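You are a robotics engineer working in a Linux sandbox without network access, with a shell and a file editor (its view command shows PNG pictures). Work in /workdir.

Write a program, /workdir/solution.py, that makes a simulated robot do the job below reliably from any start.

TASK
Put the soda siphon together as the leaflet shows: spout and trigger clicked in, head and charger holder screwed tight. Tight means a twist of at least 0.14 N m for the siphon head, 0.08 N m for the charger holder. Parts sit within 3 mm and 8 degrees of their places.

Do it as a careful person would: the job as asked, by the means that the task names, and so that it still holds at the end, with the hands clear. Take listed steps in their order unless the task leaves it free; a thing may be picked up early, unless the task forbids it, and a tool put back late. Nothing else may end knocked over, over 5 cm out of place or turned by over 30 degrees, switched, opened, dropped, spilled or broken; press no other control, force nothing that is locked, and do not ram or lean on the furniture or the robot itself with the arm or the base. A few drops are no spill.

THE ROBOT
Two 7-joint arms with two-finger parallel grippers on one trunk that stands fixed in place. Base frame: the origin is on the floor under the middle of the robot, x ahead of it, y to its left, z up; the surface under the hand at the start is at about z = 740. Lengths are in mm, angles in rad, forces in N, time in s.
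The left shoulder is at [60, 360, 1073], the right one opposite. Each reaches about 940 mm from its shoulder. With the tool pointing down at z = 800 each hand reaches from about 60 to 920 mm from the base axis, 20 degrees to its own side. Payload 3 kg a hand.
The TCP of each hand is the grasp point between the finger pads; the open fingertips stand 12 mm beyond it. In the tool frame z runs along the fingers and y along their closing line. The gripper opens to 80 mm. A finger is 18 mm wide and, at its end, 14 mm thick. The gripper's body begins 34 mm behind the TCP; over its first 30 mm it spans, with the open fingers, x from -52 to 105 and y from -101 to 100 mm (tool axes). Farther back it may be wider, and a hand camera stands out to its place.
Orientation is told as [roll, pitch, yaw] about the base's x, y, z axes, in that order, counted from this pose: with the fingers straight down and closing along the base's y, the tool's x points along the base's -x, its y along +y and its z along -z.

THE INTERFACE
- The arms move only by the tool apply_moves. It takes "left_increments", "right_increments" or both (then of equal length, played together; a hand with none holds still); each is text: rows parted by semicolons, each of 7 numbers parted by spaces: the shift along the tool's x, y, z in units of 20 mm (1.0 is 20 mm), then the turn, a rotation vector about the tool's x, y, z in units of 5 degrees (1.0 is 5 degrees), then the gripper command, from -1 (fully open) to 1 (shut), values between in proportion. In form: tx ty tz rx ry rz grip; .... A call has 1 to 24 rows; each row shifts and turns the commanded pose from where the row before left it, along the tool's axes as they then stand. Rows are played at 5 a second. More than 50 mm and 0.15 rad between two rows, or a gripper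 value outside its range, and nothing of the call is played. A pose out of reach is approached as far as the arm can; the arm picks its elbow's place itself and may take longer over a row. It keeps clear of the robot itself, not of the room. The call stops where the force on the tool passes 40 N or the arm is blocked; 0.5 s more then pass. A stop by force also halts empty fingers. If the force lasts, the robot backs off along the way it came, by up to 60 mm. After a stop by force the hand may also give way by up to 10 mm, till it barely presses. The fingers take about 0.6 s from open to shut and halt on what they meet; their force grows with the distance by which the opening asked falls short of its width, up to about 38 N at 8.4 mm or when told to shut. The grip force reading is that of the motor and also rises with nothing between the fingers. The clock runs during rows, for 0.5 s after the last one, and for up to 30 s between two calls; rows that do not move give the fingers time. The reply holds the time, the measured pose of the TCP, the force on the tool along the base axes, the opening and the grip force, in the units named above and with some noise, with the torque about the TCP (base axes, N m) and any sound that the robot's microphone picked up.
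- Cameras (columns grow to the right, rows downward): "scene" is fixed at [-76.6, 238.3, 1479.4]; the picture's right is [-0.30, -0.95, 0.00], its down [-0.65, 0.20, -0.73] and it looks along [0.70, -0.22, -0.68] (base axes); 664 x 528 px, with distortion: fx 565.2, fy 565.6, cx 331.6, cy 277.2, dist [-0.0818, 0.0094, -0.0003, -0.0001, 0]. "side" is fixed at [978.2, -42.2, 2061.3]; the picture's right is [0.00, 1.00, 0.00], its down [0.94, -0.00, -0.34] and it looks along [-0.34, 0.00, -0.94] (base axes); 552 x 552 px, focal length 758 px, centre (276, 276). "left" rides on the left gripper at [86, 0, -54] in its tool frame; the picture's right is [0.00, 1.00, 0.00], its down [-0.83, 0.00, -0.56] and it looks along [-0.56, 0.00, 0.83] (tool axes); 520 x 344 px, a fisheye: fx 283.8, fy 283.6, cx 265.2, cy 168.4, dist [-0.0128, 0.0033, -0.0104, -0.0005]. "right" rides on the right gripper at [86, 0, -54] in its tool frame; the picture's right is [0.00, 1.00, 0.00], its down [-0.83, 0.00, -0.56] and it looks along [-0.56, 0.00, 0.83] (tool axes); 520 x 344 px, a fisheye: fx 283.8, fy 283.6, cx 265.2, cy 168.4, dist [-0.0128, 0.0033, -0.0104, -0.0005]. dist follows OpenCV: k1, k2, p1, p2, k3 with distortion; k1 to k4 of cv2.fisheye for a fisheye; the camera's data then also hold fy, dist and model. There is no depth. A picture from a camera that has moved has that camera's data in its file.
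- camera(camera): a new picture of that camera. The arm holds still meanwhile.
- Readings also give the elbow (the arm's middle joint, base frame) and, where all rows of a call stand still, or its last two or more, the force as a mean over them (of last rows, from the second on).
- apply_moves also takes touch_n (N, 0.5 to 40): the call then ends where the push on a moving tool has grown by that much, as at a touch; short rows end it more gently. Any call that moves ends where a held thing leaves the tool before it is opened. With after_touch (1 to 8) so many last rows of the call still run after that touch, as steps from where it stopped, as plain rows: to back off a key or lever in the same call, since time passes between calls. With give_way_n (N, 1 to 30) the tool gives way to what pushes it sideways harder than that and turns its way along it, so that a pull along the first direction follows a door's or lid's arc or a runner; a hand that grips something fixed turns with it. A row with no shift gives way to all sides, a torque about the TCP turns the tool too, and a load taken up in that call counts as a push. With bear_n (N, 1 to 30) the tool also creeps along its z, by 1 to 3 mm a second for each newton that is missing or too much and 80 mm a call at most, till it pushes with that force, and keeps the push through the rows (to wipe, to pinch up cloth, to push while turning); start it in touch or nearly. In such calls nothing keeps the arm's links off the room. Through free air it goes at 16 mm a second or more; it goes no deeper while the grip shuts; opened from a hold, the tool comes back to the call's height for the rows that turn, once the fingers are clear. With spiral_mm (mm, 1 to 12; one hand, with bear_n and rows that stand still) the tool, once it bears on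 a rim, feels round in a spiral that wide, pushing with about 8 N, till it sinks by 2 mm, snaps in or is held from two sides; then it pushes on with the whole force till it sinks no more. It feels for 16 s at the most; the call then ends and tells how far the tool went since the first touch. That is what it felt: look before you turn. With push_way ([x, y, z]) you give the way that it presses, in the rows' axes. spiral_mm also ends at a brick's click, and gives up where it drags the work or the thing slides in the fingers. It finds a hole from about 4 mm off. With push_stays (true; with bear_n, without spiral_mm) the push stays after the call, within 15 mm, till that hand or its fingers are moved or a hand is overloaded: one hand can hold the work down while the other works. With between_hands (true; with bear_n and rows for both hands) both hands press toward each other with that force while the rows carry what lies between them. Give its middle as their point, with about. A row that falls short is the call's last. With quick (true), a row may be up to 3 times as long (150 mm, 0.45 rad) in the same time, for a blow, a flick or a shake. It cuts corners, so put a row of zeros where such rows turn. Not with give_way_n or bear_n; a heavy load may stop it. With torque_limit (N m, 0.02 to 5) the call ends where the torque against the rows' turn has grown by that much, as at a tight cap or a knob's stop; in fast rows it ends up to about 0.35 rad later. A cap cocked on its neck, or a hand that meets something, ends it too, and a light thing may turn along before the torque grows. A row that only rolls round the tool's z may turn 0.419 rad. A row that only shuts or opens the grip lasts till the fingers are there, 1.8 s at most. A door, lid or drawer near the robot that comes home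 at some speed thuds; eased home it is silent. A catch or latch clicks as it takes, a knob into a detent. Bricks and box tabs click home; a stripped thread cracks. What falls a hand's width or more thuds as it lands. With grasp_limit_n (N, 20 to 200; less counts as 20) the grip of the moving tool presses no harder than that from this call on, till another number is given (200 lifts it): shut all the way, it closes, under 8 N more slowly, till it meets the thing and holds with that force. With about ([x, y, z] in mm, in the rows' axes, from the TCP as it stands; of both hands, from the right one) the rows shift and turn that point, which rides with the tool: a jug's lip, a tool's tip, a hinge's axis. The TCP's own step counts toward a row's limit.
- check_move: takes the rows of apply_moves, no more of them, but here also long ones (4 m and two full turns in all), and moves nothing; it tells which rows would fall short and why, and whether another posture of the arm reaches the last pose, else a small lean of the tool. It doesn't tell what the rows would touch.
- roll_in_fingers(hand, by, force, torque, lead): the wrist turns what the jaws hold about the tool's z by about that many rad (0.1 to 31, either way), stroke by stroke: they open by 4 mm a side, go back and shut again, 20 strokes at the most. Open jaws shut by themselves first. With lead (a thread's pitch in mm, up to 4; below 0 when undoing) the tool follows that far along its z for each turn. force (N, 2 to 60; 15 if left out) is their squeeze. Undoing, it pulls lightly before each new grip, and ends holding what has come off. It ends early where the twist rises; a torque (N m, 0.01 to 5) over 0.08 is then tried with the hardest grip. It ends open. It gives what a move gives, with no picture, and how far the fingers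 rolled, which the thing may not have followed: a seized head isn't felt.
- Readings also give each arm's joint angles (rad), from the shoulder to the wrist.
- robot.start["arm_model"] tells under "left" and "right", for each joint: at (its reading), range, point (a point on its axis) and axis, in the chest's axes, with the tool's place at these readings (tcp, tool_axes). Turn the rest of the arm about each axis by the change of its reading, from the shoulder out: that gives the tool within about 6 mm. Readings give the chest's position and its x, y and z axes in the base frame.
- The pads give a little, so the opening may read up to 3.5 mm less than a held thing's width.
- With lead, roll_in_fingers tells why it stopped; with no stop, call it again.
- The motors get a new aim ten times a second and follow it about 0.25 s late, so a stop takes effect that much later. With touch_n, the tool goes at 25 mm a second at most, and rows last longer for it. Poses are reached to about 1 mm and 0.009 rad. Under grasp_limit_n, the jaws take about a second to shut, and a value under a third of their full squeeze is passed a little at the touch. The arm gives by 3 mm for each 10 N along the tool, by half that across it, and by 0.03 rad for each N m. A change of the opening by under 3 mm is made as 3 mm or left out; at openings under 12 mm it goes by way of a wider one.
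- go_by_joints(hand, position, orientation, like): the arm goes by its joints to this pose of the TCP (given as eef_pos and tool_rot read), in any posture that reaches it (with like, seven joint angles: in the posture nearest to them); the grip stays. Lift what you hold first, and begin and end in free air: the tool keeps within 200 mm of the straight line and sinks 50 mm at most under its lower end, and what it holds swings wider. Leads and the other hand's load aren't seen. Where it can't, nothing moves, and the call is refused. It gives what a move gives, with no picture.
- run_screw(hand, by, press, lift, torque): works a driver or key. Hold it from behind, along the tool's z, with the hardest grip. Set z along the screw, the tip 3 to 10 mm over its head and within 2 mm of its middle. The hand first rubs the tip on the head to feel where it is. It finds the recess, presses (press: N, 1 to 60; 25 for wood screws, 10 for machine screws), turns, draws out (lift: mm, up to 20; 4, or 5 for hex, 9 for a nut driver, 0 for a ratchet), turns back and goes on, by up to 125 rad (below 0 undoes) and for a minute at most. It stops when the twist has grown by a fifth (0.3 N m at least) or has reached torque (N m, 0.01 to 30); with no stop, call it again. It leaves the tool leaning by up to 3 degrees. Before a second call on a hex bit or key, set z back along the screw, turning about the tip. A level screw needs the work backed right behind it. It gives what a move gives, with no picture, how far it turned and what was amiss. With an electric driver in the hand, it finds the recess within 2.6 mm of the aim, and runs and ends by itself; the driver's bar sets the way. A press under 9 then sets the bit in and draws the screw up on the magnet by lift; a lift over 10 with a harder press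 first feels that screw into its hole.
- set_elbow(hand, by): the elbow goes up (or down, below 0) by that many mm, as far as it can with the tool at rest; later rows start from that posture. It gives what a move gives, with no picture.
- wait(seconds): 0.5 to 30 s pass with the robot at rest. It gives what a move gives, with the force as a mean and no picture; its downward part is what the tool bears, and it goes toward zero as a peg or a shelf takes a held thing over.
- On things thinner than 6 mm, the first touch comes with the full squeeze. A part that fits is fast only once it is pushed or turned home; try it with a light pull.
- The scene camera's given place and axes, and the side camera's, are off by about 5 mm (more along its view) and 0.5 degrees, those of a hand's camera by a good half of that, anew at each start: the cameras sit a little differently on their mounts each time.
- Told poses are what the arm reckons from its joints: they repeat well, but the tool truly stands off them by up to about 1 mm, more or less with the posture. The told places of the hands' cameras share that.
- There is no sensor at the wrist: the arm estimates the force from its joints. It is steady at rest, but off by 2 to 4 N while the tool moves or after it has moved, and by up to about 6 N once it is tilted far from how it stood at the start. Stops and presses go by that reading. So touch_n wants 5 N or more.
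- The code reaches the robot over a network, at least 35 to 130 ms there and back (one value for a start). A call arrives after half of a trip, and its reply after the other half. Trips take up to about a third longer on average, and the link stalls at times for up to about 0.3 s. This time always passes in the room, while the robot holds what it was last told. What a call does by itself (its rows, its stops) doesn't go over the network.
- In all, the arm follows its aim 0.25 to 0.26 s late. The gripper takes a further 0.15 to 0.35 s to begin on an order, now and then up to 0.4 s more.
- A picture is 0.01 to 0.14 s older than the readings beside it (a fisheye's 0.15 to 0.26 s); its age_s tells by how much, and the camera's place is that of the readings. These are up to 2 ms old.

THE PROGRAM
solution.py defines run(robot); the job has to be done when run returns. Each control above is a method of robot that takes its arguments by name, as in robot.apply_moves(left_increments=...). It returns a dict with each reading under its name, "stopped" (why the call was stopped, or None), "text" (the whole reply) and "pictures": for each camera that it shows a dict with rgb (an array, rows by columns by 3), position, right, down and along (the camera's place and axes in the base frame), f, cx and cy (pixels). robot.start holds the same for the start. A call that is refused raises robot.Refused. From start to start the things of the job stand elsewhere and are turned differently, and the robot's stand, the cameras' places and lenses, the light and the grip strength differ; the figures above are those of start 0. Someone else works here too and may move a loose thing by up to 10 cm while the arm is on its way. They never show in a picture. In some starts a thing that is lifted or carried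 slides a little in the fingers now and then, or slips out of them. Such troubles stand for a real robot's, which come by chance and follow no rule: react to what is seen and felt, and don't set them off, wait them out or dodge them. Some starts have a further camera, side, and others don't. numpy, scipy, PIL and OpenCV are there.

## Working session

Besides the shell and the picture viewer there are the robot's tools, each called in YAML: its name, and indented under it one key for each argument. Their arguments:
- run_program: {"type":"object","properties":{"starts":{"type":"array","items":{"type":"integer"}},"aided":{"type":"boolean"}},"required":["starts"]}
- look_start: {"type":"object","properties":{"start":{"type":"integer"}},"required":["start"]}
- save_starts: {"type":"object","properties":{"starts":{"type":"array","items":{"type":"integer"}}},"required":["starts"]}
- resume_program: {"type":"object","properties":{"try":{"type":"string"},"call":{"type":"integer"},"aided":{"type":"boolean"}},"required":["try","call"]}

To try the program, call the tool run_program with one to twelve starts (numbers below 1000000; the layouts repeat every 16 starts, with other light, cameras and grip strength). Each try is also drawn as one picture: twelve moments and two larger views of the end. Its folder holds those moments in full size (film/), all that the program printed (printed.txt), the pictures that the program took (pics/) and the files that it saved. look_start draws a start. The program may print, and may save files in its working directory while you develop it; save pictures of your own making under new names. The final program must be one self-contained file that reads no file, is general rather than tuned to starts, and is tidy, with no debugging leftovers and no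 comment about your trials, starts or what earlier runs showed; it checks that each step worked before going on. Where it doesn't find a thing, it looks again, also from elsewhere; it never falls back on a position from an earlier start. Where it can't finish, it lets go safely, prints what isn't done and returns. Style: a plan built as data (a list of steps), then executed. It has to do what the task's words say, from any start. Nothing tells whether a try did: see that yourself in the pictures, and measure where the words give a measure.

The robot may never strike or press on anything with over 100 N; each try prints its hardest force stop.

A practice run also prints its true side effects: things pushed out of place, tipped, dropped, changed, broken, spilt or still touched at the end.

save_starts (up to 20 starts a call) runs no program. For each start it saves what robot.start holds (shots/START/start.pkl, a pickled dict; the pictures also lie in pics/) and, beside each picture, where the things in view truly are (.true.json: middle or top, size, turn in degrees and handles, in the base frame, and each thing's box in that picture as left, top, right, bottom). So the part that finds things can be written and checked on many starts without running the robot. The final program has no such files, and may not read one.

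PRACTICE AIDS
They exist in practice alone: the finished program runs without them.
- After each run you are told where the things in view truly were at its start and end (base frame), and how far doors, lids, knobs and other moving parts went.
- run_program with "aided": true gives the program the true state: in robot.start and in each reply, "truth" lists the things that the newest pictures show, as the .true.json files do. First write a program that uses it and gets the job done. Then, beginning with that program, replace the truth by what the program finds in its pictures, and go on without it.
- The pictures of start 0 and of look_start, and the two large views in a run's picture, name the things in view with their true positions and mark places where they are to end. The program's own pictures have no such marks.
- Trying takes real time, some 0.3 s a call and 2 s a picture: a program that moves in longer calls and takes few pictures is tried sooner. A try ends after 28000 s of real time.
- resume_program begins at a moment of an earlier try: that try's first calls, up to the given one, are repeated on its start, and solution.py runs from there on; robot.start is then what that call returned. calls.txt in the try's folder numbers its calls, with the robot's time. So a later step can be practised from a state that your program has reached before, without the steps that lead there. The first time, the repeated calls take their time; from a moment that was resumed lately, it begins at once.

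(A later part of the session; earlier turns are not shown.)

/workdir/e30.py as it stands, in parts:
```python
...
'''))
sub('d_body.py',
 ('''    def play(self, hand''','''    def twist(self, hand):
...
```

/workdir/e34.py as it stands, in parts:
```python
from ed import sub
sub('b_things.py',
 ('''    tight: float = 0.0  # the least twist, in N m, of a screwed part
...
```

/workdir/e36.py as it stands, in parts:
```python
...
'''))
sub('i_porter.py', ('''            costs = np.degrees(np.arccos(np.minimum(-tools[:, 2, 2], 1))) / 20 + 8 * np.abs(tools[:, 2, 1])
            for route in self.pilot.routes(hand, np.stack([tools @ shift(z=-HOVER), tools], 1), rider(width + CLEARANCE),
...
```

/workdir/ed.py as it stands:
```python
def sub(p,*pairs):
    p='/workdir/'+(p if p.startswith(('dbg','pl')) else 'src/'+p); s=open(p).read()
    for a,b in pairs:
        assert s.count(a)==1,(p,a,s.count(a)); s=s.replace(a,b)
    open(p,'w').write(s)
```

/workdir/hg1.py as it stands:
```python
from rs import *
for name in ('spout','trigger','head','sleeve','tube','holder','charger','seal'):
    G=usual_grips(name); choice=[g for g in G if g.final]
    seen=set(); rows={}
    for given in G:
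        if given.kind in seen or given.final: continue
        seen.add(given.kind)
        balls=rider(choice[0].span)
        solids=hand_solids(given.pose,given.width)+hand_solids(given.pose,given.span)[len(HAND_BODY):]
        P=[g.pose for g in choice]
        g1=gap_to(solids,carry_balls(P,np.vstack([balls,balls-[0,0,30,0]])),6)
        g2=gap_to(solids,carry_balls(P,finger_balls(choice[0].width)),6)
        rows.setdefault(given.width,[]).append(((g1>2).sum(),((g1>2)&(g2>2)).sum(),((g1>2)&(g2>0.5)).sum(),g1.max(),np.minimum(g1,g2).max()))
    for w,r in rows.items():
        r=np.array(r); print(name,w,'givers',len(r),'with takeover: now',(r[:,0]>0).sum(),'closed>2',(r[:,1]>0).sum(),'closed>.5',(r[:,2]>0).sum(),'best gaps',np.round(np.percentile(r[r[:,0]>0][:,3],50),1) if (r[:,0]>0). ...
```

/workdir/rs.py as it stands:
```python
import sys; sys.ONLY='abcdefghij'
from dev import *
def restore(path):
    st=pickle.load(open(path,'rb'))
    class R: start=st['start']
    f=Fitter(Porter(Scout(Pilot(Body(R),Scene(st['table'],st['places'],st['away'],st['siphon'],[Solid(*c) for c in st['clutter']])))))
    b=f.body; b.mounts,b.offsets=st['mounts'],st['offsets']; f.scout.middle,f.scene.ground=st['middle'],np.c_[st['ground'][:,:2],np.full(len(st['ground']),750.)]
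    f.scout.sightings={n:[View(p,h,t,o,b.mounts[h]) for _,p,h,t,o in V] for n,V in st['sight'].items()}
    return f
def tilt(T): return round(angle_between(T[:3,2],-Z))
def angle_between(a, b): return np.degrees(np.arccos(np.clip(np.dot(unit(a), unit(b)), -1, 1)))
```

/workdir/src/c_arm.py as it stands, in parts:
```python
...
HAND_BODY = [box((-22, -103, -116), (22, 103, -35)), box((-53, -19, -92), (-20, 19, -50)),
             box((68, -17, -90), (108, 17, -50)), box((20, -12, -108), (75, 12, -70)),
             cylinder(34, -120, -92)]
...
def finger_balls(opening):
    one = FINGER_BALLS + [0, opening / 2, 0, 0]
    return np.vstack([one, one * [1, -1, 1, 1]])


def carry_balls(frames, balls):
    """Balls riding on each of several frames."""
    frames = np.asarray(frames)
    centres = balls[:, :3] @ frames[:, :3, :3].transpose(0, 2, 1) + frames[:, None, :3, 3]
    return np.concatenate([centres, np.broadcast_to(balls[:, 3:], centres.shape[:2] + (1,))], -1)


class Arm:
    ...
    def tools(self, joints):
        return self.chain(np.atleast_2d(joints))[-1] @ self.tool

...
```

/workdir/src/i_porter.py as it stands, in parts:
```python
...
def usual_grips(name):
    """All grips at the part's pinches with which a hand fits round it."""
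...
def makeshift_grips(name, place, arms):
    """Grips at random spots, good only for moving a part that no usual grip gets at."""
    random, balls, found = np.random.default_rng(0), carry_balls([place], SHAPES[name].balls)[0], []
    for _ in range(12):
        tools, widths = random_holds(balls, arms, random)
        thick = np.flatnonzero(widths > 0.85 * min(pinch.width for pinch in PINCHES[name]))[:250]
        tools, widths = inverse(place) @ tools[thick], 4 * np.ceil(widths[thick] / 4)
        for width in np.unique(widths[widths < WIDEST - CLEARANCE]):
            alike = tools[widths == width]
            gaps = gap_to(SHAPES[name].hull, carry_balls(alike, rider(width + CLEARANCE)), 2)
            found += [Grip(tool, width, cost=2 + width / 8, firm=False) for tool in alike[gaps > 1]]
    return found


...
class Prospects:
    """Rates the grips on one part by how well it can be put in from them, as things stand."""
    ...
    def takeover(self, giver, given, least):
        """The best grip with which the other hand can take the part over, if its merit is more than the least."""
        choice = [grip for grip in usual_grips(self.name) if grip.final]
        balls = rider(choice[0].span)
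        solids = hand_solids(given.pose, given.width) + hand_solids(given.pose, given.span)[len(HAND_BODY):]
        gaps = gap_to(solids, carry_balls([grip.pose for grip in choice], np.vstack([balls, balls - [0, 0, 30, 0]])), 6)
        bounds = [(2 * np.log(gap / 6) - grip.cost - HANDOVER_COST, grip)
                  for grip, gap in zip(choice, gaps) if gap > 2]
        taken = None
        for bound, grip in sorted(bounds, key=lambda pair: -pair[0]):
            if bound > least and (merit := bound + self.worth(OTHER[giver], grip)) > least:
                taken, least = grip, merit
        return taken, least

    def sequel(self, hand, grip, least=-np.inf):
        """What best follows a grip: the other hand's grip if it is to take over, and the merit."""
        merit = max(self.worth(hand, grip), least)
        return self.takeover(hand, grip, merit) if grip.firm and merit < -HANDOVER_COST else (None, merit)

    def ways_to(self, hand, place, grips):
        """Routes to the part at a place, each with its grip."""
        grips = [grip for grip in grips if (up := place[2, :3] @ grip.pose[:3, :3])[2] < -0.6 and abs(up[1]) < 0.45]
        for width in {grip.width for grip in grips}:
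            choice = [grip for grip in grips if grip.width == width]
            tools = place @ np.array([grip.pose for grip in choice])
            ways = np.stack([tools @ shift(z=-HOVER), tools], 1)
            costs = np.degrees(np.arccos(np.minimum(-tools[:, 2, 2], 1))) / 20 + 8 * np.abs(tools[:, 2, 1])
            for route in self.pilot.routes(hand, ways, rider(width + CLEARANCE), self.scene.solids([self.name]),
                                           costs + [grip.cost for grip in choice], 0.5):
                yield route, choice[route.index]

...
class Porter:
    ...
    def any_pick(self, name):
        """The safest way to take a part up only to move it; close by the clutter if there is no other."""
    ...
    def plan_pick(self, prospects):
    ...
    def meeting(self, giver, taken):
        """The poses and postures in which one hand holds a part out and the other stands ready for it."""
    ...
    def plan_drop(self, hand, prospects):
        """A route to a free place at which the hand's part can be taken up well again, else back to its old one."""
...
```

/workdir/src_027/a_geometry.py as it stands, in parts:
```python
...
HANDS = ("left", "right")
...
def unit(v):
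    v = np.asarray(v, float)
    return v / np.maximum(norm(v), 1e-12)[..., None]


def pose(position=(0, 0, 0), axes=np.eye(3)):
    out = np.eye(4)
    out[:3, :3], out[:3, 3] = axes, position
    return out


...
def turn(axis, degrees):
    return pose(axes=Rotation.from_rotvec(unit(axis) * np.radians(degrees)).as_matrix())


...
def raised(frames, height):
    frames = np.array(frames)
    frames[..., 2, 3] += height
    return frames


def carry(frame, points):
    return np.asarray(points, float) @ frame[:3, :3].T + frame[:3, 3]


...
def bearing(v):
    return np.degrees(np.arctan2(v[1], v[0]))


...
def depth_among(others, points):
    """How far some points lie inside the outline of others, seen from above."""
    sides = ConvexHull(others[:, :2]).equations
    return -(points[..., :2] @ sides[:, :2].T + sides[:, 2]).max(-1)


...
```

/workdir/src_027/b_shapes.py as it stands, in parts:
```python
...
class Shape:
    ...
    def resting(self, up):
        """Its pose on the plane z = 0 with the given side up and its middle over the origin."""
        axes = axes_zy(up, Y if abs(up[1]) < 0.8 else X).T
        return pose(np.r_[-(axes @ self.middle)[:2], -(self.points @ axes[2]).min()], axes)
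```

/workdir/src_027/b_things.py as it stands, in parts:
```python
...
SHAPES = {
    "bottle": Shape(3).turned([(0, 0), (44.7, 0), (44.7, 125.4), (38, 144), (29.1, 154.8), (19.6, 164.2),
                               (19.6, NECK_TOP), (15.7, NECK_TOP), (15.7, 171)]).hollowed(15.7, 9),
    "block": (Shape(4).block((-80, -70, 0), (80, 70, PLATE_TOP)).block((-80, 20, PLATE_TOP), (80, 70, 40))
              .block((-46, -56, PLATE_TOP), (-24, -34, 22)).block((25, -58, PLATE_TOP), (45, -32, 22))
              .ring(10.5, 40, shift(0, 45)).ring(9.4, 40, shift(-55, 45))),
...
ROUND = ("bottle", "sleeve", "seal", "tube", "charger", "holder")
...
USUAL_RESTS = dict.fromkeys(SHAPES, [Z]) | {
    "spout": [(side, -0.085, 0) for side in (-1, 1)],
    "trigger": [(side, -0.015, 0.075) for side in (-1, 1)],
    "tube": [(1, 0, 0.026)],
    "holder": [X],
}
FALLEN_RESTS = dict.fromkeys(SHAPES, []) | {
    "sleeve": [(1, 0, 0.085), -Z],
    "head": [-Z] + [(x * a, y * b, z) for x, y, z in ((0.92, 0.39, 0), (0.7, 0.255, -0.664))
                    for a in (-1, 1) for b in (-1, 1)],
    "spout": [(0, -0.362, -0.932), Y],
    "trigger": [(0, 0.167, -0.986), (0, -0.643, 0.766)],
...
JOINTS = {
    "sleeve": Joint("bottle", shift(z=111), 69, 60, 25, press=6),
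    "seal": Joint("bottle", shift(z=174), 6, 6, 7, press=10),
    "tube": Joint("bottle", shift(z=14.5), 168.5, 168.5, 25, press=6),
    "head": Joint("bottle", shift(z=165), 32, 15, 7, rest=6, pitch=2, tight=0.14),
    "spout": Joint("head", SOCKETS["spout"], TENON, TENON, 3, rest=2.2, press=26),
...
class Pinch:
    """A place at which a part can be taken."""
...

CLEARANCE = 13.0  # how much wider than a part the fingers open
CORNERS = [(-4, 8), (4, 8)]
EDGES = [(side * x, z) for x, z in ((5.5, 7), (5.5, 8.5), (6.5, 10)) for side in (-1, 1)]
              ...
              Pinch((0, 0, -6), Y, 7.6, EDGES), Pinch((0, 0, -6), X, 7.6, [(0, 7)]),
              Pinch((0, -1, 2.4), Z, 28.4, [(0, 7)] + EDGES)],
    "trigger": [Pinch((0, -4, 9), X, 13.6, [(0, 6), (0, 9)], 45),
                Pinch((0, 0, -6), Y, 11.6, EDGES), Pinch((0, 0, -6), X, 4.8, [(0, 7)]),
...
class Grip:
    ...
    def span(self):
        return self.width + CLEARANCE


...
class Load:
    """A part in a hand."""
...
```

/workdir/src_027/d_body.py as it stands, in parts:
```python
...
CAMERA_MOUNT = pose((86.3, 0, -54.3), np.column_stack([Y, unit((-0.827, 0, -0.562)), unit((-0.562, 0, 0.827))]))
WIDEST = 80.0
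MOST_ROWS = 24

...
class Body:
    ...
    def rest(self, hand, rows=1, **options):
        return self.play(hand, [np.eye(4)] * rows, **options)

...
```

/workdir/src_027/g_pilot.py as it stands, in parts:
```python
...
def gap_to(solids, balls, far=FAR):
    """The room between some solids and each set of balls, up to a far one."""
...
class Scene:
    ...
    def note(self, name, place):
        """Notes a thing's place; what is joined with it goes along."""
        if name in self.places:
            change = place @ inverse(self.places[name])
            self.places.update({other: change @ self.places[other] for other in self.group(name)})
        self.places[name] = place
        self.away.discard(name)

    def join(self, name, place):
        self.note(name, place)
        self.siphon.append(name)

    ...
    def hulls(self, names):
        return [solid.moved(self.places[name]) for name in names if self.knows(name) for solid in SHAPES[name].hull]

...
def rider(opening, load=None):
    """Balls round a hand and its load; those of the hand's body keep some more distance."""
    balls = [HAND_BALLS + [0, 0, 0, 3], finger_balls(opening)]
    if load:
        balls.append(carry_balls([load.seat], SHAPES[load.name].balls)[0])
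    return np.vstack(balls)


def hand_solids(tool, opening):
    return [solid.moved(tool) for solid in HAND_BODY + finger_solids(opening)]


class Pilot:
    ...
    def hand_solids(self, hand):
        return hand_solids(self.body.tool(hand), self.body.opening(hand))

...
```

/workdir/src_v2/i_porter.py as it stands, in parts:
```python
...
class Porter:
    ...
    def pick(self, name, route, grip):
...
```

```bash
cd /workdir && cat > e37.py <<'EOF'
from ed import sub
sub('i_porter.py', ('''        balls = rider(choice[0].span)
        solids = hand_solids(given.pose, given.width) + hand_solids(given.pose, given.span)[len(HAND_BODY):]
        gaps = gap_to(solids, carry_balls([grip.pose for grip in choice], np.vstack([balls, balls - [0, 0, 30, 0]])), 6)
''', '''        balls = rider(choice[0].span)
        balls = np.vstack([balls, balls - [0, 0, 30, 0], finger_balls(choice[0].width)])
        solids = hand_solids(given.pose, given.width) + hand_solids(given.pose, given.span)[len(HAND_BODY):]
        gaps = gap_to(solids, carry_balls([grip.pose for grip in choice], balls), 6)
'''), ('''        for width in np.unique(widths[widths < WIDEST - CLEARANCE]):
            alike = tools[widths == width]
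            gaps = gap_to(SHAPES[name].hull, carry_balls(alike, rider(width + CLEARANCE)), 2)
''', '''        for width in np.unique(widths[widths < WIDEST]):
            alike = tools[widths == width]
            gaps = gap_to(SHAPES[name].hull, carry_balls(alike, rider(min(width + CLEARANCE, WIDEST))), 2)
'''), ('''rider(width + CLEARANCE), self.scene.solids([self.name]),
''', '''rider(choice[0].span), self.scene.solids([self.name]),
'''))
sub('b_things.py', ('''        return self.width + CLEARANCE
''', '''        return min(self.width + CLEARANCE, WIDEST)
'''), ('''CLEARANCE = 13.0  # how much''', '''WIDEST = 80.0
CLEARANCE = 13.0  # how much'''), ('''    "sleeve": [(1, 0, 0.085), -Z],
''', '''    "sleeve": [(1, 0, 0.085), -Z],
    "seal": [X],
'''))
sub('d_body.py', ('''WIDEST = 80.0
''', ''))
EOF
python3 e37.py && cat > mc1.py <<'EOF'
"""fetch-chain Monte Carlo: python3 mc1.py mode seed count [names]"""
from rs import *
import re,time
mode,seed,count=sys.argv[1],int(sys.argv[2]),int(sys.argv[3])
names=sys.argv[4].split(',') if len(sys.argv)>4 else list(JOINTS)
rnd=np.random.default_rng(seed)
STEP={'sleeve':'put the sleeve','seal':'put the seal','tube':'put the dip','head':'set the head','spout':'click the spout','trigger':'click the trigger','charger':'stand the charger','holder':'set the holder'}
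def states(name):
    out=[]
    for d in sorted(glob.glob('runs/02[347]_start*')):
        m=re.search('==== '+STEP[name]+r'.*after call (\d+)',open(d+'/log.txt').read())
        if m: out.append(f'{d}/state{m[1]}.pkl')
    return out
def lay(f,name,up):
    sc=f.scene; rest=SHAPES[name].resting(up); g=sc.ground[:,:2]
    others=sc.hulls(set(sc.places)-{name}); leaf=[sc.clutter[0]]
    for _ in range(500):
        p=np.r_[rnd.uniform(g.min(0)-20,g.max(0)+20),sc.table]
        if depth_among(g,p[None])[0]<-20: continue
        P=pose(p)@turn(Z,rnd.uniform(0,360))@rest
        gap=lambda P,S:gap_to(S,carry_balls([P],SHAPES[name].balls))[0]
        if gap(P,others+leaf)<0: continue
        if mode=='free': return P
        if mode=='leaf':
            n=unit(leaf[0].frame[:3,2]*[1,1,0])
            if name in ROUND and abs(up[2])<.5:
                P=pose(p)@turn(Z,bearing(n)+90+180*rnd.integers(2)-bearing(rest[:3,2])+rnd.normal()*6)@rest
            d=rnd.choice([0.5,0.5,10,25]); k=0
            while gap(P,leaf)>min(d,24) and k<400: P=pose(-n)@P; k+=1
            if k<400 and gap(P,others)>0 and 280<P[0,3]<800: return P
        else:
            S=sc.hulls([mode]); 
            if not S: return None
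            n=unit((sc.places[mode]-P)[:3,3]*[1,1,0]); k=0
            while gap(P,S)>1 and k<400: P=pose(n)@P; k+=1
            if k<400 and gap(P,others+leaf)>-0.5: return P
def chain(f,name):
    out=[]
    for _ in range(4):
        pr=Prospects(f.pilot,name); f.scene.decoys=[]
        try: pick=f.porter.plan_pick(pr)
        except Trouble: return out+['NOPICK']
        h,g=pick.route.hand,pick.grip
        f.pilot.loads[h]=Load(name,g); f.scene.away.add(name)
        taken,merit=pr.sequel(h,g); tag=f'w{g.width:g}{"" if g.firm else "m"}({pick.route.merit:.0f})'
        if taken:
            try: f.porter.meeting(h,taken)
            except Trouble: return out+[tag,'NOMEET']
            return out+[tag,'handover']
        if np.isfinite(merit): return out+[tag,'in']
        try: r=f.porter.plan_drop(h,pr)
        except Trouble: return out+[tag,'NODROP']
        P=r.poses[-1]@f.pilot.loads[h].seat; f.pilot.loads[h]=None
        lift=carry(P,SHAPES[name].points)[:,2].min()-f.scene.table
        f.scene.note(name,raised(P,-lift)); out.append(tag+f'>up{np.round(P[2,:3],1).tolist()}+{lift:.0f}')
    return out+['LOOP']
if __name__=='__main__':
  for name in names:
    S=states(name)
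    ups=USUAL_RESTS[name][:1]+FALLEN_RESTS[name]
    if name=='head': ups=ups[:3]+ups[6:7]
    for up in ups:
        for k in range(count):
            path=S[rnd.integers(len(S))]; f=restore(path)
            if not f.scene.clutter: continue
            P=lay(f,name,up)
            if P is None: continue
            f.scene.note(name,P); t=time.time()
            print(mode,name,np.round(up,2).tolist(),path[5:-4],carry(P,SHAPES[name].middle).round()[:2],round(bearing(P[:3,2] if abs(up[2])<.9 else P[:3,0])),' '.join(chain(f,name)),f'{time.time()-t:.0f}s',flush=True)
EOF
export OMP_NUM_THREADS=1 OPENBLAS_NUM_THREADS=1; (timeout 560 python3 mc1.py free 1 2 > mc_free1.txt 2>&1 &) ; timeout 560 python3 mc1.py leaf 1 2 > mc_leaf1.txt 2>&1; cat mc_free1.txt mc_leaf1.txt | cut -c1-220
```

```text
free sleeve [0.0, 0.0, 1.0] 024_start38/state66 [502. -12.] -62 w30(0) in 4s
free sleeve [0.0, 0.0, 1.0] 024_start44/state64 [615.  64.] 10 w30(-9) in 2s
free sleeve [1.0, 0.0, 0.08] 027_start42/state66 [ 606. -261.] -86 w32m(-15)>up[1.0, -0.3, 0.1]+1 w30(-6) in 16s
free sleeve [1.0, 0.0, 0.08] 027_start39/state66 [ 765. -223.] -5 w32m(-11)>up[1.0, 0.0, 0.1]+1 w19.8(-0) handover 14s
free sleeve [-0.0, -0.0, -1.0] 023_start25/state63 [437. -52.] 169 w19.8(-1) handover 6s
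free sleeve [-0.0, -0.0, -1.0] 027_start46/state65 [490. 228.] 44 w19.8(-1) handover 5s
free seal [0.0, 0.0, 1.0] 024_start38/state103 [645. 126.] 14 w29.8(-4)>up[0.0, 0.0, 1.0]+1 w29.8(-0) in 15s
free seal [0.0, 0.0, 1.0] 027_start40/state103 [652.  45.] -147 w29.8(-1) in 3s
free seal [1.0, 0.0, 0.0] 027_start40/state103 [768. -48.] 4 w29.8(-11) handover 3s
free seal [1.0, 0.0, 0.0] 023_start31/state99 [732. -95.] 115 w28m(-9)>up[1.0, 0.3, -0.0]+1 w29.8(-1) handover 15s
free tube [1.0, 0.0, 0.03] 023_start24/state135 [430. -71.] -142 w9(-2) handover 8s
free tube [1.0, 0.0, 0.03] 027_start33/state139 [452.   4.] 71 w17.8(-5) in 22s
free head [0.0, 0.0, 1.0] 027_start40/state258 [387. -79.] 83 w49.8(-3) in 1s
free head [0.0, 0.0, 1.0] 023_start25/state213 [587.  61.] -172 w49.8(-1) in 1s
free head [-0.0, -0.0, -1.0] 024_start38/state258 [535. -24.] 1 w16.4(0) handover 1s
free head [-0.0, -0.0, -1.0] 023_start31/state178 [457.  96.] 38 w13.4(0) handover 1s
free head [-0.92, -0.39, 0.0] 023_start30/state184 [423. 404.] 46 w40m(-10)>up[-0.9, -0.4, 0.0]+1 w42(-1) handover 4s
free head [-0.92, -0.39, 0.0] 027_start41/state254 [413.  33.] 140 w42(-1) handover 1s
free head [-0.7, -0.26, -0.66] 027_start39/state351 [ 677. -221.] -92 w64m(-15)>up[-0.7, 0.3, -0.7]+2 w52m(-9)>up[-0.9, 0.4, 0.0]+1 w42(-3) handover 7s
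free head [-0.7, -0.26, -0.66] 027_start41/state254 [397.  57.] -168 w52m(-11)>up[-0.0, 0.0, -1.0]+1 w16.4(-0) handover 4s
free spout [-1.0, -0.08, 0.0] 024_start44/state496 [541.  60.] 162 w28.4(-3)>up[-1.0, -0.1, 0.0]+1 w7.6(-2) handover 19s
free spout [-1.0, -0.08, 0.0] 023_start26/state384 [ 685. -247.] 95 w7.6(-4)>up[-1.0, -0.1, 0.0]+1 w7.6(-3) handover 8s
free spout [0.0, -0.36, -0.93] 027_start40/state384 [528.  -1.] -124 w7.6(-1) handover 2s
free spout [0.0, -0.36, -0.93] 023_start31/state316 [543.  -9.] 138 w7.6(-8) handover 2s
free spout [0.0, 1.0, 0.0] 023_start25/state353 [463. -58.] 139 w28.4(-3)>up[0.0, 1.0, 0.0]+1 w13.4(-1)>up[0.0, 1.0, 0.0]+1 w13.4(-0)>up[0.0, 1.0, 0.0]+1 w13.4(-0)>up[0.0, 1.0, 0.0]+1 LOOP 201s
leaf sleeve [0.0, 0.0, 1.0] 024_start38/state66 [ 498. -139.] -62 w30(0) in 3s
leaf sleeve [0.0, 0.0, 1.0] 023_start31/state63 [ 760. -155.] 163 w30(-0) in 1s
leaf sleeve [1.0, 0.0, 0.08] 027_start46/state65 [532. 190.] -131 w30(-4) in 4s
leaf sleeve [1.0, 0.0, 0.08] 024_start32/state65 [ 589. -194.] -180 w68m(-11)>up[1.0, -0.0, 0.1]+1 w30(-4) in 17s
leaf sleeve [-0.0, -0.0, -1.0] 024_start32/state65 [ 542. -215.] 51 w19.8(0) handover 4s
leaf sleeve [-0.0, -0.0, -1.0] 027_start39/state66 [ 671. -253.] 122 w19.8(-1) handover 2s
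leaf seal [0.0, 0.0, 1.0] 024_start45/state99 [ 635. -150.] 53 w32m(-9)>up[0.0, -0.0, 1.0]+1 w29.8(-1) in 12s
leaf seal [0.0, 0.0, 1.0] 024_start44/state104 [ 659. -104.] -38 w29.8(-3) in 2s
leaf seal [1.0, 0.0, 0.0] 024_start36/state100 [588. -78.] 174 w28m(-9)>up[1.0, 0.3, -0.0]+1 w29.8(-1) handover 27s
leaf seal [1.0, 0.0, 0.0] 024_start38/state103 [ 510. -146.] 169 w29.8(-6)>up[1.0, -0.3, 0.0]+1 w29.8(-1) handover 25s
leaf tube [1.0, 0.0, 0.03] 023_start30/state139 [468. 124.] 55 w9(-0) handover 14s
leaf tube [1.0, 0.0, 0.03] 027_start40/state142 [ 454. -200.] -178 w9(-1) handover 18s
leaf head [0.0, 0.0, 1.0] 027_start46/state182 [615. 336.] -129 w49.8(-5) in 0s
leaf head [0.0, 0.0, 1.0] 024_start34/state256 [ 596. -137.] 6 w49.8(-0) in 0s
leaf head [-0.0, -0.0, -1.0] 024_start36/state185 [541. -71.] 78 w56m(-10)>up[-0.0, -0.0, -1.0]+1 w13.4(-0) handover 4s
leaf head [-0.0, -0.0, -1.0] 027_start46/state182 [509. 182.] -76 w16.4(0) handover 1s
leaf head [-0.92, -0.39, 0.0] 023_start24/state216 [ 514. -185.] -42 w64m(-13)>up[-0.9, -0.4, -0.0]+1 w42(-1) handover 3s
leaf head [-0.92, -0.39, 0.0] 024_start32/state221 [ 475. -201.] 151 NOPICK 2s
leaf head [-0.7, -0.26, -0.66] 027_start33/state256 [ 523. -204.] 6 w64m(-13)>up[-0.9, 0.4, 0.0]+1 w42(-4) handover 4s
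leaf head [-0.7, -0.26, -0.66] 024_start38/state258 [ 476. -160.] -84 w64m(-11)>up[-0.7, -0.3, -0.7]+2 w52m(-9)>up[-0.9, -0.4, 0.0]+1 w42(-1) handover 8s
leaf spout [-1.0, -0.08, 0.0] 023_start26/state384 [ 696. -287.] 88 w16m(-9)>up[-1.0, -0.1, 0.0]+1 w7.6(-2) handover 10s
leaf spout [-1.0, -0.08, 0.0] 023_start26/state384 [ 654. -276.] -165 w12m(-4)>up[-1.0, -0.1, -0.0]+1 w7.6(-3) handover 10s
leaf spout [0.0, -0.36, -0.93] 027_start43/state402 [ 583. -137.] -117 w12m(-7)>up[0.0, -0.4, -0.9]+7 w7.6(-1) handover 11s
leaf spout [0.0, -0.36, -0.93] 024_start35/state435 [ 490. -225.] -1 NOPICK 14s
leaf spout [0.0, 1.0, 0.0] 023_start26/state384 [ 711. -294.] 159 w16m(-5)>up[-0.0, 1.0, 0.0]+1 w13.4(-0)>up[0.0, 1.0, 0.0]+1 w13.4(-0)>up[0.0, 1.0, 0.0]+1 w13.4(-0)>up[0.0, 1.0, 0.0]+1 LOOP 124s
leaf spout [0.0, 1.0, 0.0] 023_start30/state325 [773. 496.] -7 w8m(-4)>up[-0.0, 1.0, 0.0]+1 w13.4(-1)>up[0.0, 1.0, 0.0]+1 w13.4(-1)>up[0.0, 1.0, 0.0]+1 w13.4(-1)>up[0.0, 1.0, 0.0]+1 LOOP 143s
leaf trigger [-1.0, -0.02, 0.08] 024_start35/state490 [ 551. -240.] 138 NOPICK 12s
leaf trigger [-1.0, -0.02, 0.08] 027_start40/state440 [ 635. -179.] 33 w8m(-3)>up[-1.0, -0.0, 0.1]+1 w11.6(-1) handover 18s
leaf trigger [0.0, 0.17, -0.99] 027_start41/state447 [ 517. -161.] -69 w11.6(-2) handover 2s
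leaf trigger [0.0, 0.17, -0.99] 024_start36/state377 [ 492. -111.] 108 w16m(-9)>up[-0.0, 0.2, -1.0]+1 w4.8(-1) handover 20s
leaf trigger [0.0, -0.64, 0.77] 027_start33/state504 [ 472. -173.] -71 w13.6(-5)>up[0.0, -0.6, 0.8]+0 w13.6(-3) in 11s
leaf trigger [0.0, -0.64, 0.77] 024_start32/state419 [ 519. -194.] 97 w16m(-6)>up[0.0, -0.6, 0.8]+0 w13.6(-3) in 9s
leaf charger [0.0, 0.0, 1.0] 024_start32/state476 [ 725. -215.] 59 w17.8(-1) in 1s
leaf charger [0.0, 0.0, 1.0] 024_start32/state476 [ 584. -216.] -42 w17.8(-1) in 1s
```

```bash
cd /workdir && cat > e38.py <<'EOF'
from ed import sub
sub('b_things.py', ('''              Pinch((0, -1, 2.4), Z, 28.4, [(0, 7)] + EDGES)],
''', '''              Pinch((0, -1, 2.4), Z, 28.4, [(0, 7)] + EDGES), Pinch((0, 31, 10), X, 7, [(0, 4)])],
'''))
EOF
python3 e38.py && python3 hg1.py | grep spout; sed -i "s/^    if name=='head': ups=ups\[:3\]+ups\[6:7\]/    if name=='head': ups=ups[:3]+ups[6:7]\n    if len(sys.argv)>5: ups=[ups[int(k)] for k in sys.argv[5].split(',')]/" mc1.py
export OMP_NUM_THREADS=1 OPENBLAS_NUM_THREADS=1; (timeout 500 sh -c "python3 mc1.py free 2 4 spout 2; python3 mc1.py free 2 3 trigger,charger,holder" > mc_free2.txt 2>&1 &) ; timeout 500 sh -c "python3 mc1.py leaf 2 3 spout 2;python3 mc1.py leaf 2 4 charger,holder" > mc_leaf2.txt 2>&1; sleep 5; cat mc_free2.txt mc_leaf2.txt | cut -c1-220
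```

```text
spout 13.4 givers 64 with takeover: now 0 closed>2 0 closed>.5 0 best gaps None None
spout 7.6 givers 86 with takeover: now 74 closed>2 74 closed>.5 74 best gaps 6.0 6.0
spout 28.4 givers 318 with takeover: now 26 closed>2 0 closed>.5 4 best gaps 3.2 -1.3
spout 7 givers 44 with takeover: now 26 closed>2 26 closed>.5 26 best gaps 6.0 6.0
free spout [0.0, 1.0, 0.0] 027_start41/state391 [445.  87.] 33 w7(0) handover 4s
free spout [0.0, 1.0, 0.0] 023_start30/state325 [700. 504.] 141 w7(-0) handover 1s
free spout [0.0, 1.0, 0.0] 023_start17/state468 [485. -72.] -39 w7(-0) handover 3s
free spout [0.0, 1.0, 0.0] 023_start26/state384 [ 756. -233.] -27 w7(-2) handover 1s
free trigger [-1.0, -0.02, 0.08] 027_start41/state447 [445.  87.] 33 w8m(-4)>up[-1.0, -0.0, 0.1]+1 w11.6(-4) handover 17s
free trigger [-1.0, -0.02, 0.08] 023_start30/state384 [700. 504.] 141 w16m(-5)>up[-1.0, -0.0, 0.1]+1 w11.6(-1) handover 7s
free trigger [-1.0, -0.02, 0.08] 023_start17/state522 [485. -72.] -39 w11.6(-2) handover 2s
free trigger [0.0, 0.17, -0.99] 023_start26/state542 [ 756. -233.] 153 w4.8(-6) handover 1s
free trigger [0.0, 0.17, -0.99] 023_start30/state384 [408. 426.] -102 w4.8(-1) handover 1s
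free trigger [0.0, 0.17, -0.99] 024_start35/state490 [ 771. -133.] 171 w4.8(-2) handover 1s
free trigger [0.0, -0.64, 0.77] 027_start40/state440 [ 630. -155.] 97 w13.6(-2) in 0s
free trigger [0.0, -0.64, 0.77] 024_start44/state556 [710.  66.] 105 w16m(-8)>up[0.0, -0.6, 0.8]+0 w13.6(-3) in 6s
free trigger [0.0, -0.64, 0.77] 027_start40/state440 [819.  26.] 95 w8m(-5)>up[-0.0, -0.6, 0.8]+0 w13.6(-3) in 3s
free charger [0.0, 0.0, 1.0] 024_start32/state476 [ 751. -119.] 21 w17.8(0) in 2s
free charger [0.0, 0.0, 1.0] 024_start38/state556 [566. -41.] 18 w17.8(0) in 4s
free charger [0.0, 0.0, 1.0] 027_start46/state553 [432. 349.] -172 w17.8(-3) in 1s
leaf spout [0.0, 1.0, 0.0] 027_start41/state391 [ 470. -173.] 33 w16m(-5)>up[0.0, 1.0, 0.0]+1 w7(-1) handover 12s
leaf spout [0.0, 1.0, 0.0] 024_start32/state365 [ 696. -212.] 20 w8m(-5)>up[-0.0, 1.0, -0.0]+1 w7(-1) handover 6s
leaf spout [0.0, 1.0, 0.0] 024_start38/state425 [ 674. -150.] 67 w7(-1) handover 1s
leaf charger [0.0, 0.0, 1.0] 027_start42/state529 [ 684. -271.] 68 w17.8(-1) in 1s
leaf charger [0.0, 0.0, 1.0] 023_start17/state634 [ 514. -222.] 152 w17.8(-7) in 1s
leaf charger [0.0, 0.0, 1.0] 023_start26/state598 [ 717. -296.] -128 w17.8(-2) in 0s
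leaf charger [0.0, 0.0, 1.0] 024_start36/state431 [ 551. -112.] -50 w17.8(-9) in 1s
leaf charger [1.0, 0.0, 0.0] 023_start26/state598 [ 645. -293.] 179 NOPICK 1s
leaf charger [1.0, 0.0, 0.0] 023_start26/state598 [ 726. -267.] -180 w68m(-11)>up[1.0, -0.0, 0.0]+1 w17.8(-5) in 9s
leaf charger [1.0, 0.0, 0.0] 027_start39/state616 [ 616. -259.] 175 NOPICK 2s
leaf charger [1.0, 0.0, 0.0] 027_start33/state562 [ 520. -218.] -6 NOPICK 2s
leaf holder [1.0, 0.0, 0.0] 027_start40/state534 [ 739. -199.] -5 w76m(-15)>up[1.0, -0.3, 0.0]+1 w29.6(-5) in 4s
leaf holder [1.0, 0.0, 0.0] 024_start34/state580 [ 752. -159.] 9 w76m(-15)>up[1.0, -0.3, -0.0]+1 w29.6(-1) handover 3s
leaf holder [1.0, 0.0, 0.0] 024_start38/state632 [ 566. -145.] -178 w76m(-14)>up[0.9, 0.5, 0.0]+1 w29.6(-6) in 6s
leaf holder [1.0, 0.0, 0.0] 027_start43/state767 [ 683. -129.] 1 w76m(-14)>up[1.0, -0.3, 0.0]+1 w29.6(-5) handover 7s
leaf holder [0.0, 0.0, 1.0] 024_start34/state580 [ 600. -128.] -14 w29.6(-2) in 1s
leaf holder [0.0, 0.0, 1.0] 027_start39/state655 [ 479. -279.] 152 w29.6(-2) in 1s
leaf holder [0.0, 0.0, 1.0] 024_start32/state515 [ 784. -215.] 70 w29.6(0) in 0s
leaf holder [0.0, 0.0, 1.0] 023_start26/state639 [ 635. -287.] -72 w29.6(-4) in 0s
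leaf holder [-0.0, -0.0, -1.0] 027_start33/state599 [ 489. -201.] -126 w29.6(-4) handover 1s
leaf holder [-0.0, -0.0, -1.0] 023_start17/state701 [ 584. -202.] -92 w29.6(-1) handover 1s
leaf holder [-0.0, -0.0, -1.0] 024_start36/state512 [ 496. -103.] 156 w32m(-10)>up[-0.0, -0.0, -1.0]+1 w29.6(-0) handover 6s
leaf holder [-0.0, -0.0, -1.0] 024_start34/state580 [ 721. -148.] 158 w29.6(-0) handover 1s
```

```bash
cd /workdir && cat mc_free2.txt | tail -12 | cut -c1-200; cat > np1.py <<'EOF'
from rs import *
def case(path,name,up,xy,yaw):
    f=restore('runs/'+path+'.pkl'); rest=SHAPES[name].resting(up); k=2 if abs(up[2])<.9 else 0
    P=pose(np.r_[xy,f.scene.table])@turn(Z,yaw-bearing(rest[:3,k]))@rest; f.scene.note(name,P); return f,P
CASES=[('023_start26/state598','charger',X,(645,-293),179),('027_start39/state616','charger',X,(616,-259),175),('027_start33/state562','charger',X,(520,-218),-6),
 ('027_start46/state553','charger',X,(724,453),40.5),('024_start32/state221','head',(-.92,-.39,0),(475,-201),151),('024_start35/state435','spout',(0,-0.362,-0.932),(490,-225),-1),('024_start35/state490','trigger',(-1,-.015,.075),(551,-240),138)]
if __name__=='__main__':
  for c in CASES:
    f,P=case(*c); name=c[1]; sc=f.scene
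    G=makeshift_grips(name,P,f.body.arms.values())
    T=P@np.array([g.pose for g in G]); W=np.array([g.width for g in G])
    print(c[:2],'bottle',sc.places['bottle'][:2,3].round(),'gap leaf',gap_to(sc.clutter[:1],carry_balls([P],SHAPES[name].balls)).round(1),'gap bottle',gap_to(sc.hulls(['bottle']),carry_balls([P],SHAPES[name].balls),200).round(1),len(G),{int(w):int((W==w).sum()) for w in np.unique(W)})
    for w in np.unique(W):
        B=carry_balls(T[W==w],rider(min(w+13,80)))
        gl=gap_to(sc.clutter,B); go=gap_to(sc.hulls(set(sc.places)-{name}),B)
        print('   ',w,'best leaf',gl.max().round(1),'best both',np.minimum(gl+5,go).max().round(1))
    p=f.porter.any_pick(name); print('   ',p.route and (p.route.hand,p.grip.width,p.route.merit))
EOF
python3 np1.py
```

```text
free trigger [0.0, -0.64, 0.77] 027_start40/state440 [ 630. -155.] 97 w13.6(-2) in 0s
free trigger [0.0, -0.64, 0.77] 024_start44/state556 [710.  66.] 105 w16m(-8)>up[0.0, -0.6, 0.8]+0 w13.6(-3) in 6s
free trigger [0.0, -0.64, 0.77] 027_start40/state440 [819.  26.] 95 w8m(-5)>up[-0.0, -0.6, 0.8]+0 w13.6(-3) in 3s
free charger [0.0, 0.0, 1.0] 024_start32/state476 [ 751. -119.] 21 w17.8(0) in 2s
free charger [0.0, 0.0, 1.0] 024_start38/state556 [566. -41.] 18 w17.8(0) in 4s
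free charger [0.0, 0.0, 1.0] 027_start46/state553 [432. 349.] -172 w17.8(-3) in 1s
free charger [1.0, 0.0, 0.0] 027_start33/state562 [469. -41.] -77 w17.8(-2)>up[1.0, -0.0, 0.0]+1 w17.8(-9) in 28s
free charger [1.0, 0.0, 0.0] 023_start17/state634 [ 380. -162.] 23 NOPICK 2s
free charger [1.0, 0.0, 0.0] 027_start46/state553 [704. 470.] -149 w16m(-6)>up[1.0, -0.0, 0.0]+1 w17.8(-7) in 9s
free holder [1.0, 0.0, 0.0] 027_start40/state534 [426. -18.] -41 w29.6(-5) in 1s
free holder [1.0, 0.0, 0.0] 024_start36/state512 [348.  56.] -76 w29.6(-1) handover 1s
free holder [1.0, 0.0, 0.0] 024_start35/state587 [815. -57.] -106 w29.6(-9) in 1s
('023_start26/state598', 'charger') bottle [ 509. -289.] gap leaf [0.4] gap bottle [58.5] 266 {16: 26, 20: 154, 24: 16, 68: 70}
    16.0 best leaf -16.8 best both -11.8
    20.0 best leaf -14.1 best both -24.7
    24.0 best leaf -16.3 best both -20.9
    68.0 best leaf 5.1 best both -5.2
    None
('027_start39/state616', 'charger') bottle [ 574. -202.] gap leaf [23.2] gap bottle [3.7] 257 {16: 27, 20: 147, 24: 19, 68: 64}
    16.0 best leaf -12.8 best both -27.1
    20.0 best leaf -18.2 best both -24.6
    24.0 best leaf -19.8 best both -26.4
    68.0 best leaf 25.0 best both -9.4
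    None
('027_start33/state562', 'charger') bottle [ 426. -221.] gap leaf [-0.3] gap bottle [17.4] 281 {16: 26, 20: 174, 24: 19, 64: 1, 68: 61}
    16.0 best leaf -19.0 best both -14.0
    20.0 best leaf -26.4 best both -28.3
    24.0 best leaf -37.5 best both -32.5
    64.0 best leaf 5.4 best both -31.6
    68.0 best leaf 7.8 best both -6.3
    None
('027_start46/state553', 'charger') bottle [509. 321.] gap leaf [20.5] gap bottle [175.7] 238 {16: 36, 20: 120, 24: 14, 64: 2, 68: 66}
    16.0 best leaf -2.6 best both 2.4
    20.0 best leaf -21.7 best both -16.7
    24.0 best leaf -23.0 best both -18.0
    64.0 best leaf -13.6 best both -8.6
    68.0 best leaf 25.0 best both 20.7
    ('left', np.float64(68.0), np.float64(-11.513935141194466))
('024_start32/state221', 'head') bottle [ 427. -109.] gap leaf [0.5] gap bottle [31.1] 120 {44: 1, 48: 6, 52: 5, 56: 1, 60: 22, 64: 57, 68: 17, 72: 11}
    44.0 best leaf 1.9 best both -18.3
    48.0 best leaf 25.0 best both -0.8
    52.0 best leaf 14.8 best both -28.7
    56.0 best leaf -10.1 best both -28.8
    60.0 best leaf 25.0 best both -3.5
    64.0 best leaf 25.0 best both 1.3
    68.0 best leaf 16.7 best both -9.3
    72.0 best leaf 12.9 best both -5.5
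    ('left', np.float64(64.0), np.float64(-17.43312353721613))
('024_start35/state435', 'spout') bottle [ 512. -149.] gap leaf [-0.2] gap bottle [8.4] 2986 {8: 241, 12: 769, 16: 1777, 20: 60, 52: 139}
    8.0 best leaf 25.0 best both -4.0
    12.0 best leaf 25.0 best both -2.8
    16.0 best leaf 25.0 best both -0.8
    20.0 best leaf 23.9 best both -13.4
    52.0 best leaf -14.0 best both -11.1
    None
('024_start35/state490', 'trigger') bottle [ 512. -148.] gap leaf [0.1] gap bottle [39.] 2948 {8: 980, 12: 1025, 16: 549, 20: 2, 28: 5, 32: 65, 56: 120, 60: 72, 64: 130}
    8.0 best leaf -9.8 best both -19.9
    12.0 best leaf 0.6 best both -15.3
    16.0 best leaf -5.1 best both -9.7
    20.0 best leaf -33.6 best both -30.0
    28.0 best leaf -42.4 best both -37.4
    32.0 best leaf -3.6 best both -31.9
    56.0 best leaf -4.2 best both -18.0
    60.0 best leaf -1.7 best both -19.1
    64.0 best leaf 3.2 best both -18.4
    None
```

```bash
cd /workdir && cat > mc2.py <<'EOF'
"""first-pick Monte Carlo; saves the cases without a pick"""
from mc1 import *
import mc1
out=[]
for k in range(count):
    name=names[rnd.integers(len(names))]; S=states(name); ups=USUAL_RESTS[name]*(name!='charger')+FALLEN_RESTS[name]*1
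    up=ups[rnd.integers(len(ups))] if name not in ('seal','holder','spout','trigger') or rnd.random()<.3 else USUAL_RESTS[name][rnd.integers(len(USUAL_RESTS[name]))]
    path=S[rnd.integers(len(S))]; f=restore(path)
    if not f.scene.clutter: continue
    P=lay(f,name,up)
    if P is None: continue
    f.scene.note(name,P); t=time.time(); pr=Prospects(f.pilot,name)
    ok=any(True for h in HANDS for _ in pr.ways_to(h,P,usual_grips(name))) or bool(f.porter.any_pick(name).route)
    print(mode,name,np.round(up,2).tolist(),path[5:-4],carry(P,SHAPES[name].middle).round()[:2],'ok' if ok else 'NOPICK',f'{time.time()-t:.0f}s',flush=True)
    if not ok: out.append((path,name,P)); pickle.dump(out,open(f'nopick_{mode}{seed}.pkl','wb'))
EOF
export OMP_NUM_THREADS=1 OPENBLAS_NUM_THREADS=1; (timeout 400 sh -c "python3 mc2.py bottle 3 50 > mc_b3.txt; python3 mc2.py free 3 100 > mc_f3.txt" 2>&1 &) ; timeout 400 sh -c "python3 mc2.py block 3 50 > mc_k3.txt; python3 mc2.py leaf 3 70 > mc_l3.txt"; sleep 20; for f in mc_b3 mc_k3 mc_f3 mc_l3; do echo $f $(grep -c . $f.txt) $(grep -c NOPICK $f.txt); grep NOPICK $f.txt; done
```

```text
mc_b3 50 12
bottle seal [0.0, 0.0, 1.0] 024_start38/state103 [434.  49.] NOPICK 12s
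bottle head [-0.0, -0.0, -1.0] 024_start44/state327 [700. -26.] NOPICK 2s
bottle seal [1.0, 0.0, 0.0] 024_start38/state103 [431.  71.] NOPICK 14s
bottle seal [0.0, 0.0, 1.0] 023_start24/state100 [351. -37.] NOPICK 13s
bottle seal [0.0, 0.0, 1.0] 027_start33/state101 [ 432. -150.] NOPICK 13s
bottle seal [1.0, 0.0, 0.0] 024_start34/state106 [505. -68.] NOPICK 14s
bottle spout [1.0, -0.08, 0.0] 024_start35/state435 [ 549. -109.] NOPICK 12s
bottle sleeve [-0.0, -0.0, -1.0] 027_start43/state62 [509. -19.] NOPICK 9s
bottle charger [1.0, 0.0, 0.0] 024_start36/state431 [393.  25.] NOPICK 4s
bottle sleeve [1.0, 0.0, 0.08] 024_start34/state67 [ 492. -114.] NOPICK 6s
bottle trigger [1.0, -0.02, 0.08] 024_start44/state556 [627.  41.] NOPICK 15s
bottle seal [0.0, 0.0, 1.0] 027_start37/state105 [562. -66.] NOPICK 11s
mc_k3 50 8
block seal [0.0, 0.0, 1.0] 027_start40/state103 [ 586. -123.] NOPICK 11s
block seal [1.0, 0.0, 0.0] 024_start32/state142 [784. -42.] NOPICK 8s
block sleeve [1.0, 0.0, 0.08] 023_start30/state66 [515. 447.] NOPICK 4s
block seal [0.0, 0.0, 1.0] 027_start39/state101 [ 644. -146.] NOPICK 11s
block spout [-1.0, -0.08, 0.0] 027_start46/state380 [598. 427.] NOPICK 9s
block sleeve [1.0, 0.0, 0.08] 024_start45/state65 [631.  -4.] NOPICK 5s
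block charger [1.0, 0.0, 0.0] 027_start46/state553 [515. 450.] NOPICK 3s
block seal [0.0, 0.0, 1.0] 024_start35/state99 [570. -47.] NOPICK 8s
mc_f3 94 7
free head [-0.0, -0.0, -1.0] 024_start44/state327 [713. -31.] NOPICK 2s
free tube [1.0, 0.0, 0.03] 027_start42/state140 [ 709. -272.] NOPICK 6s
free tube [1.0, 0.0, 0.03] 027_start39/state168 [ 588. -246.] NOPICK 10s
free trigger [-1.0, -0.02, 0.08] 023_start26/state542 [ 484. -232.] NOPICK 14s
free charger [1.0, 0.0, 0.0] 024_start35/state547 [551. -66.] NOPICK 3s
free head [-0.92, -0.39, 0.0] 024_start44/state327 [726.  15.] NOPICK 2s
free trigger [-1.0, -0.02, 0.08] 024_start44/state556 [711. -28.] NOPICK 14s
mc_l3 56 13
leaf holder [1.0, 0.0, 0.0] 024_start36/state512 [ 499. -107.] NOPICK 6s
leaf seal [1.0, 0.0, 0.0] 027_start41/state98 [ 632. -143.] NOPICK 10s
leaf tube [1.0, 0.0, 0.03] 023_start31/state134 [ 645. -141.] NOPICK 8s
leaf seal [0.0, 0.0, 1.0] 024_start44/state104 [744.   1.] NOPICK 10s
leaf holder [1.0, 0.0, 0.0] 024_start36/state512 [ 552. -103.] NOPICK 4s
leaf charger [1.0, 0.0, 0.0] 024_start44/state652 [768.  15.] NOPICK 3s
leaf holder [1.0, 0.0, 0.0] 024_start36/state512 [ 499. -106.] NOPICK 4s
leaf seal [0.0, 0.0, 1.0] 024_start36/state100 [516. -93.] NOPICK 9s
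leaf charger [1.0, 0.0, 0.0] 023_start26/state598 [ 640. -267.] NOPICK 3s
leaf seal [0.0, 0.0, 1.0] 024_start32/state142 [ 456. -208.] NOPICK 9s
leaf tube [1.0, 0.0, 0.03] 023_start26/state134 [ 650. -295.] NOPICK 6s
leaf charger [1.0, 0.0, 0.0] 023_start25/state485 [ 484. -160.] NOPICK 3s
leaf spout [-1.0, -0.08, 0.0] 024_start35/state435 [ 560. -201.] NOPICK 13s
```

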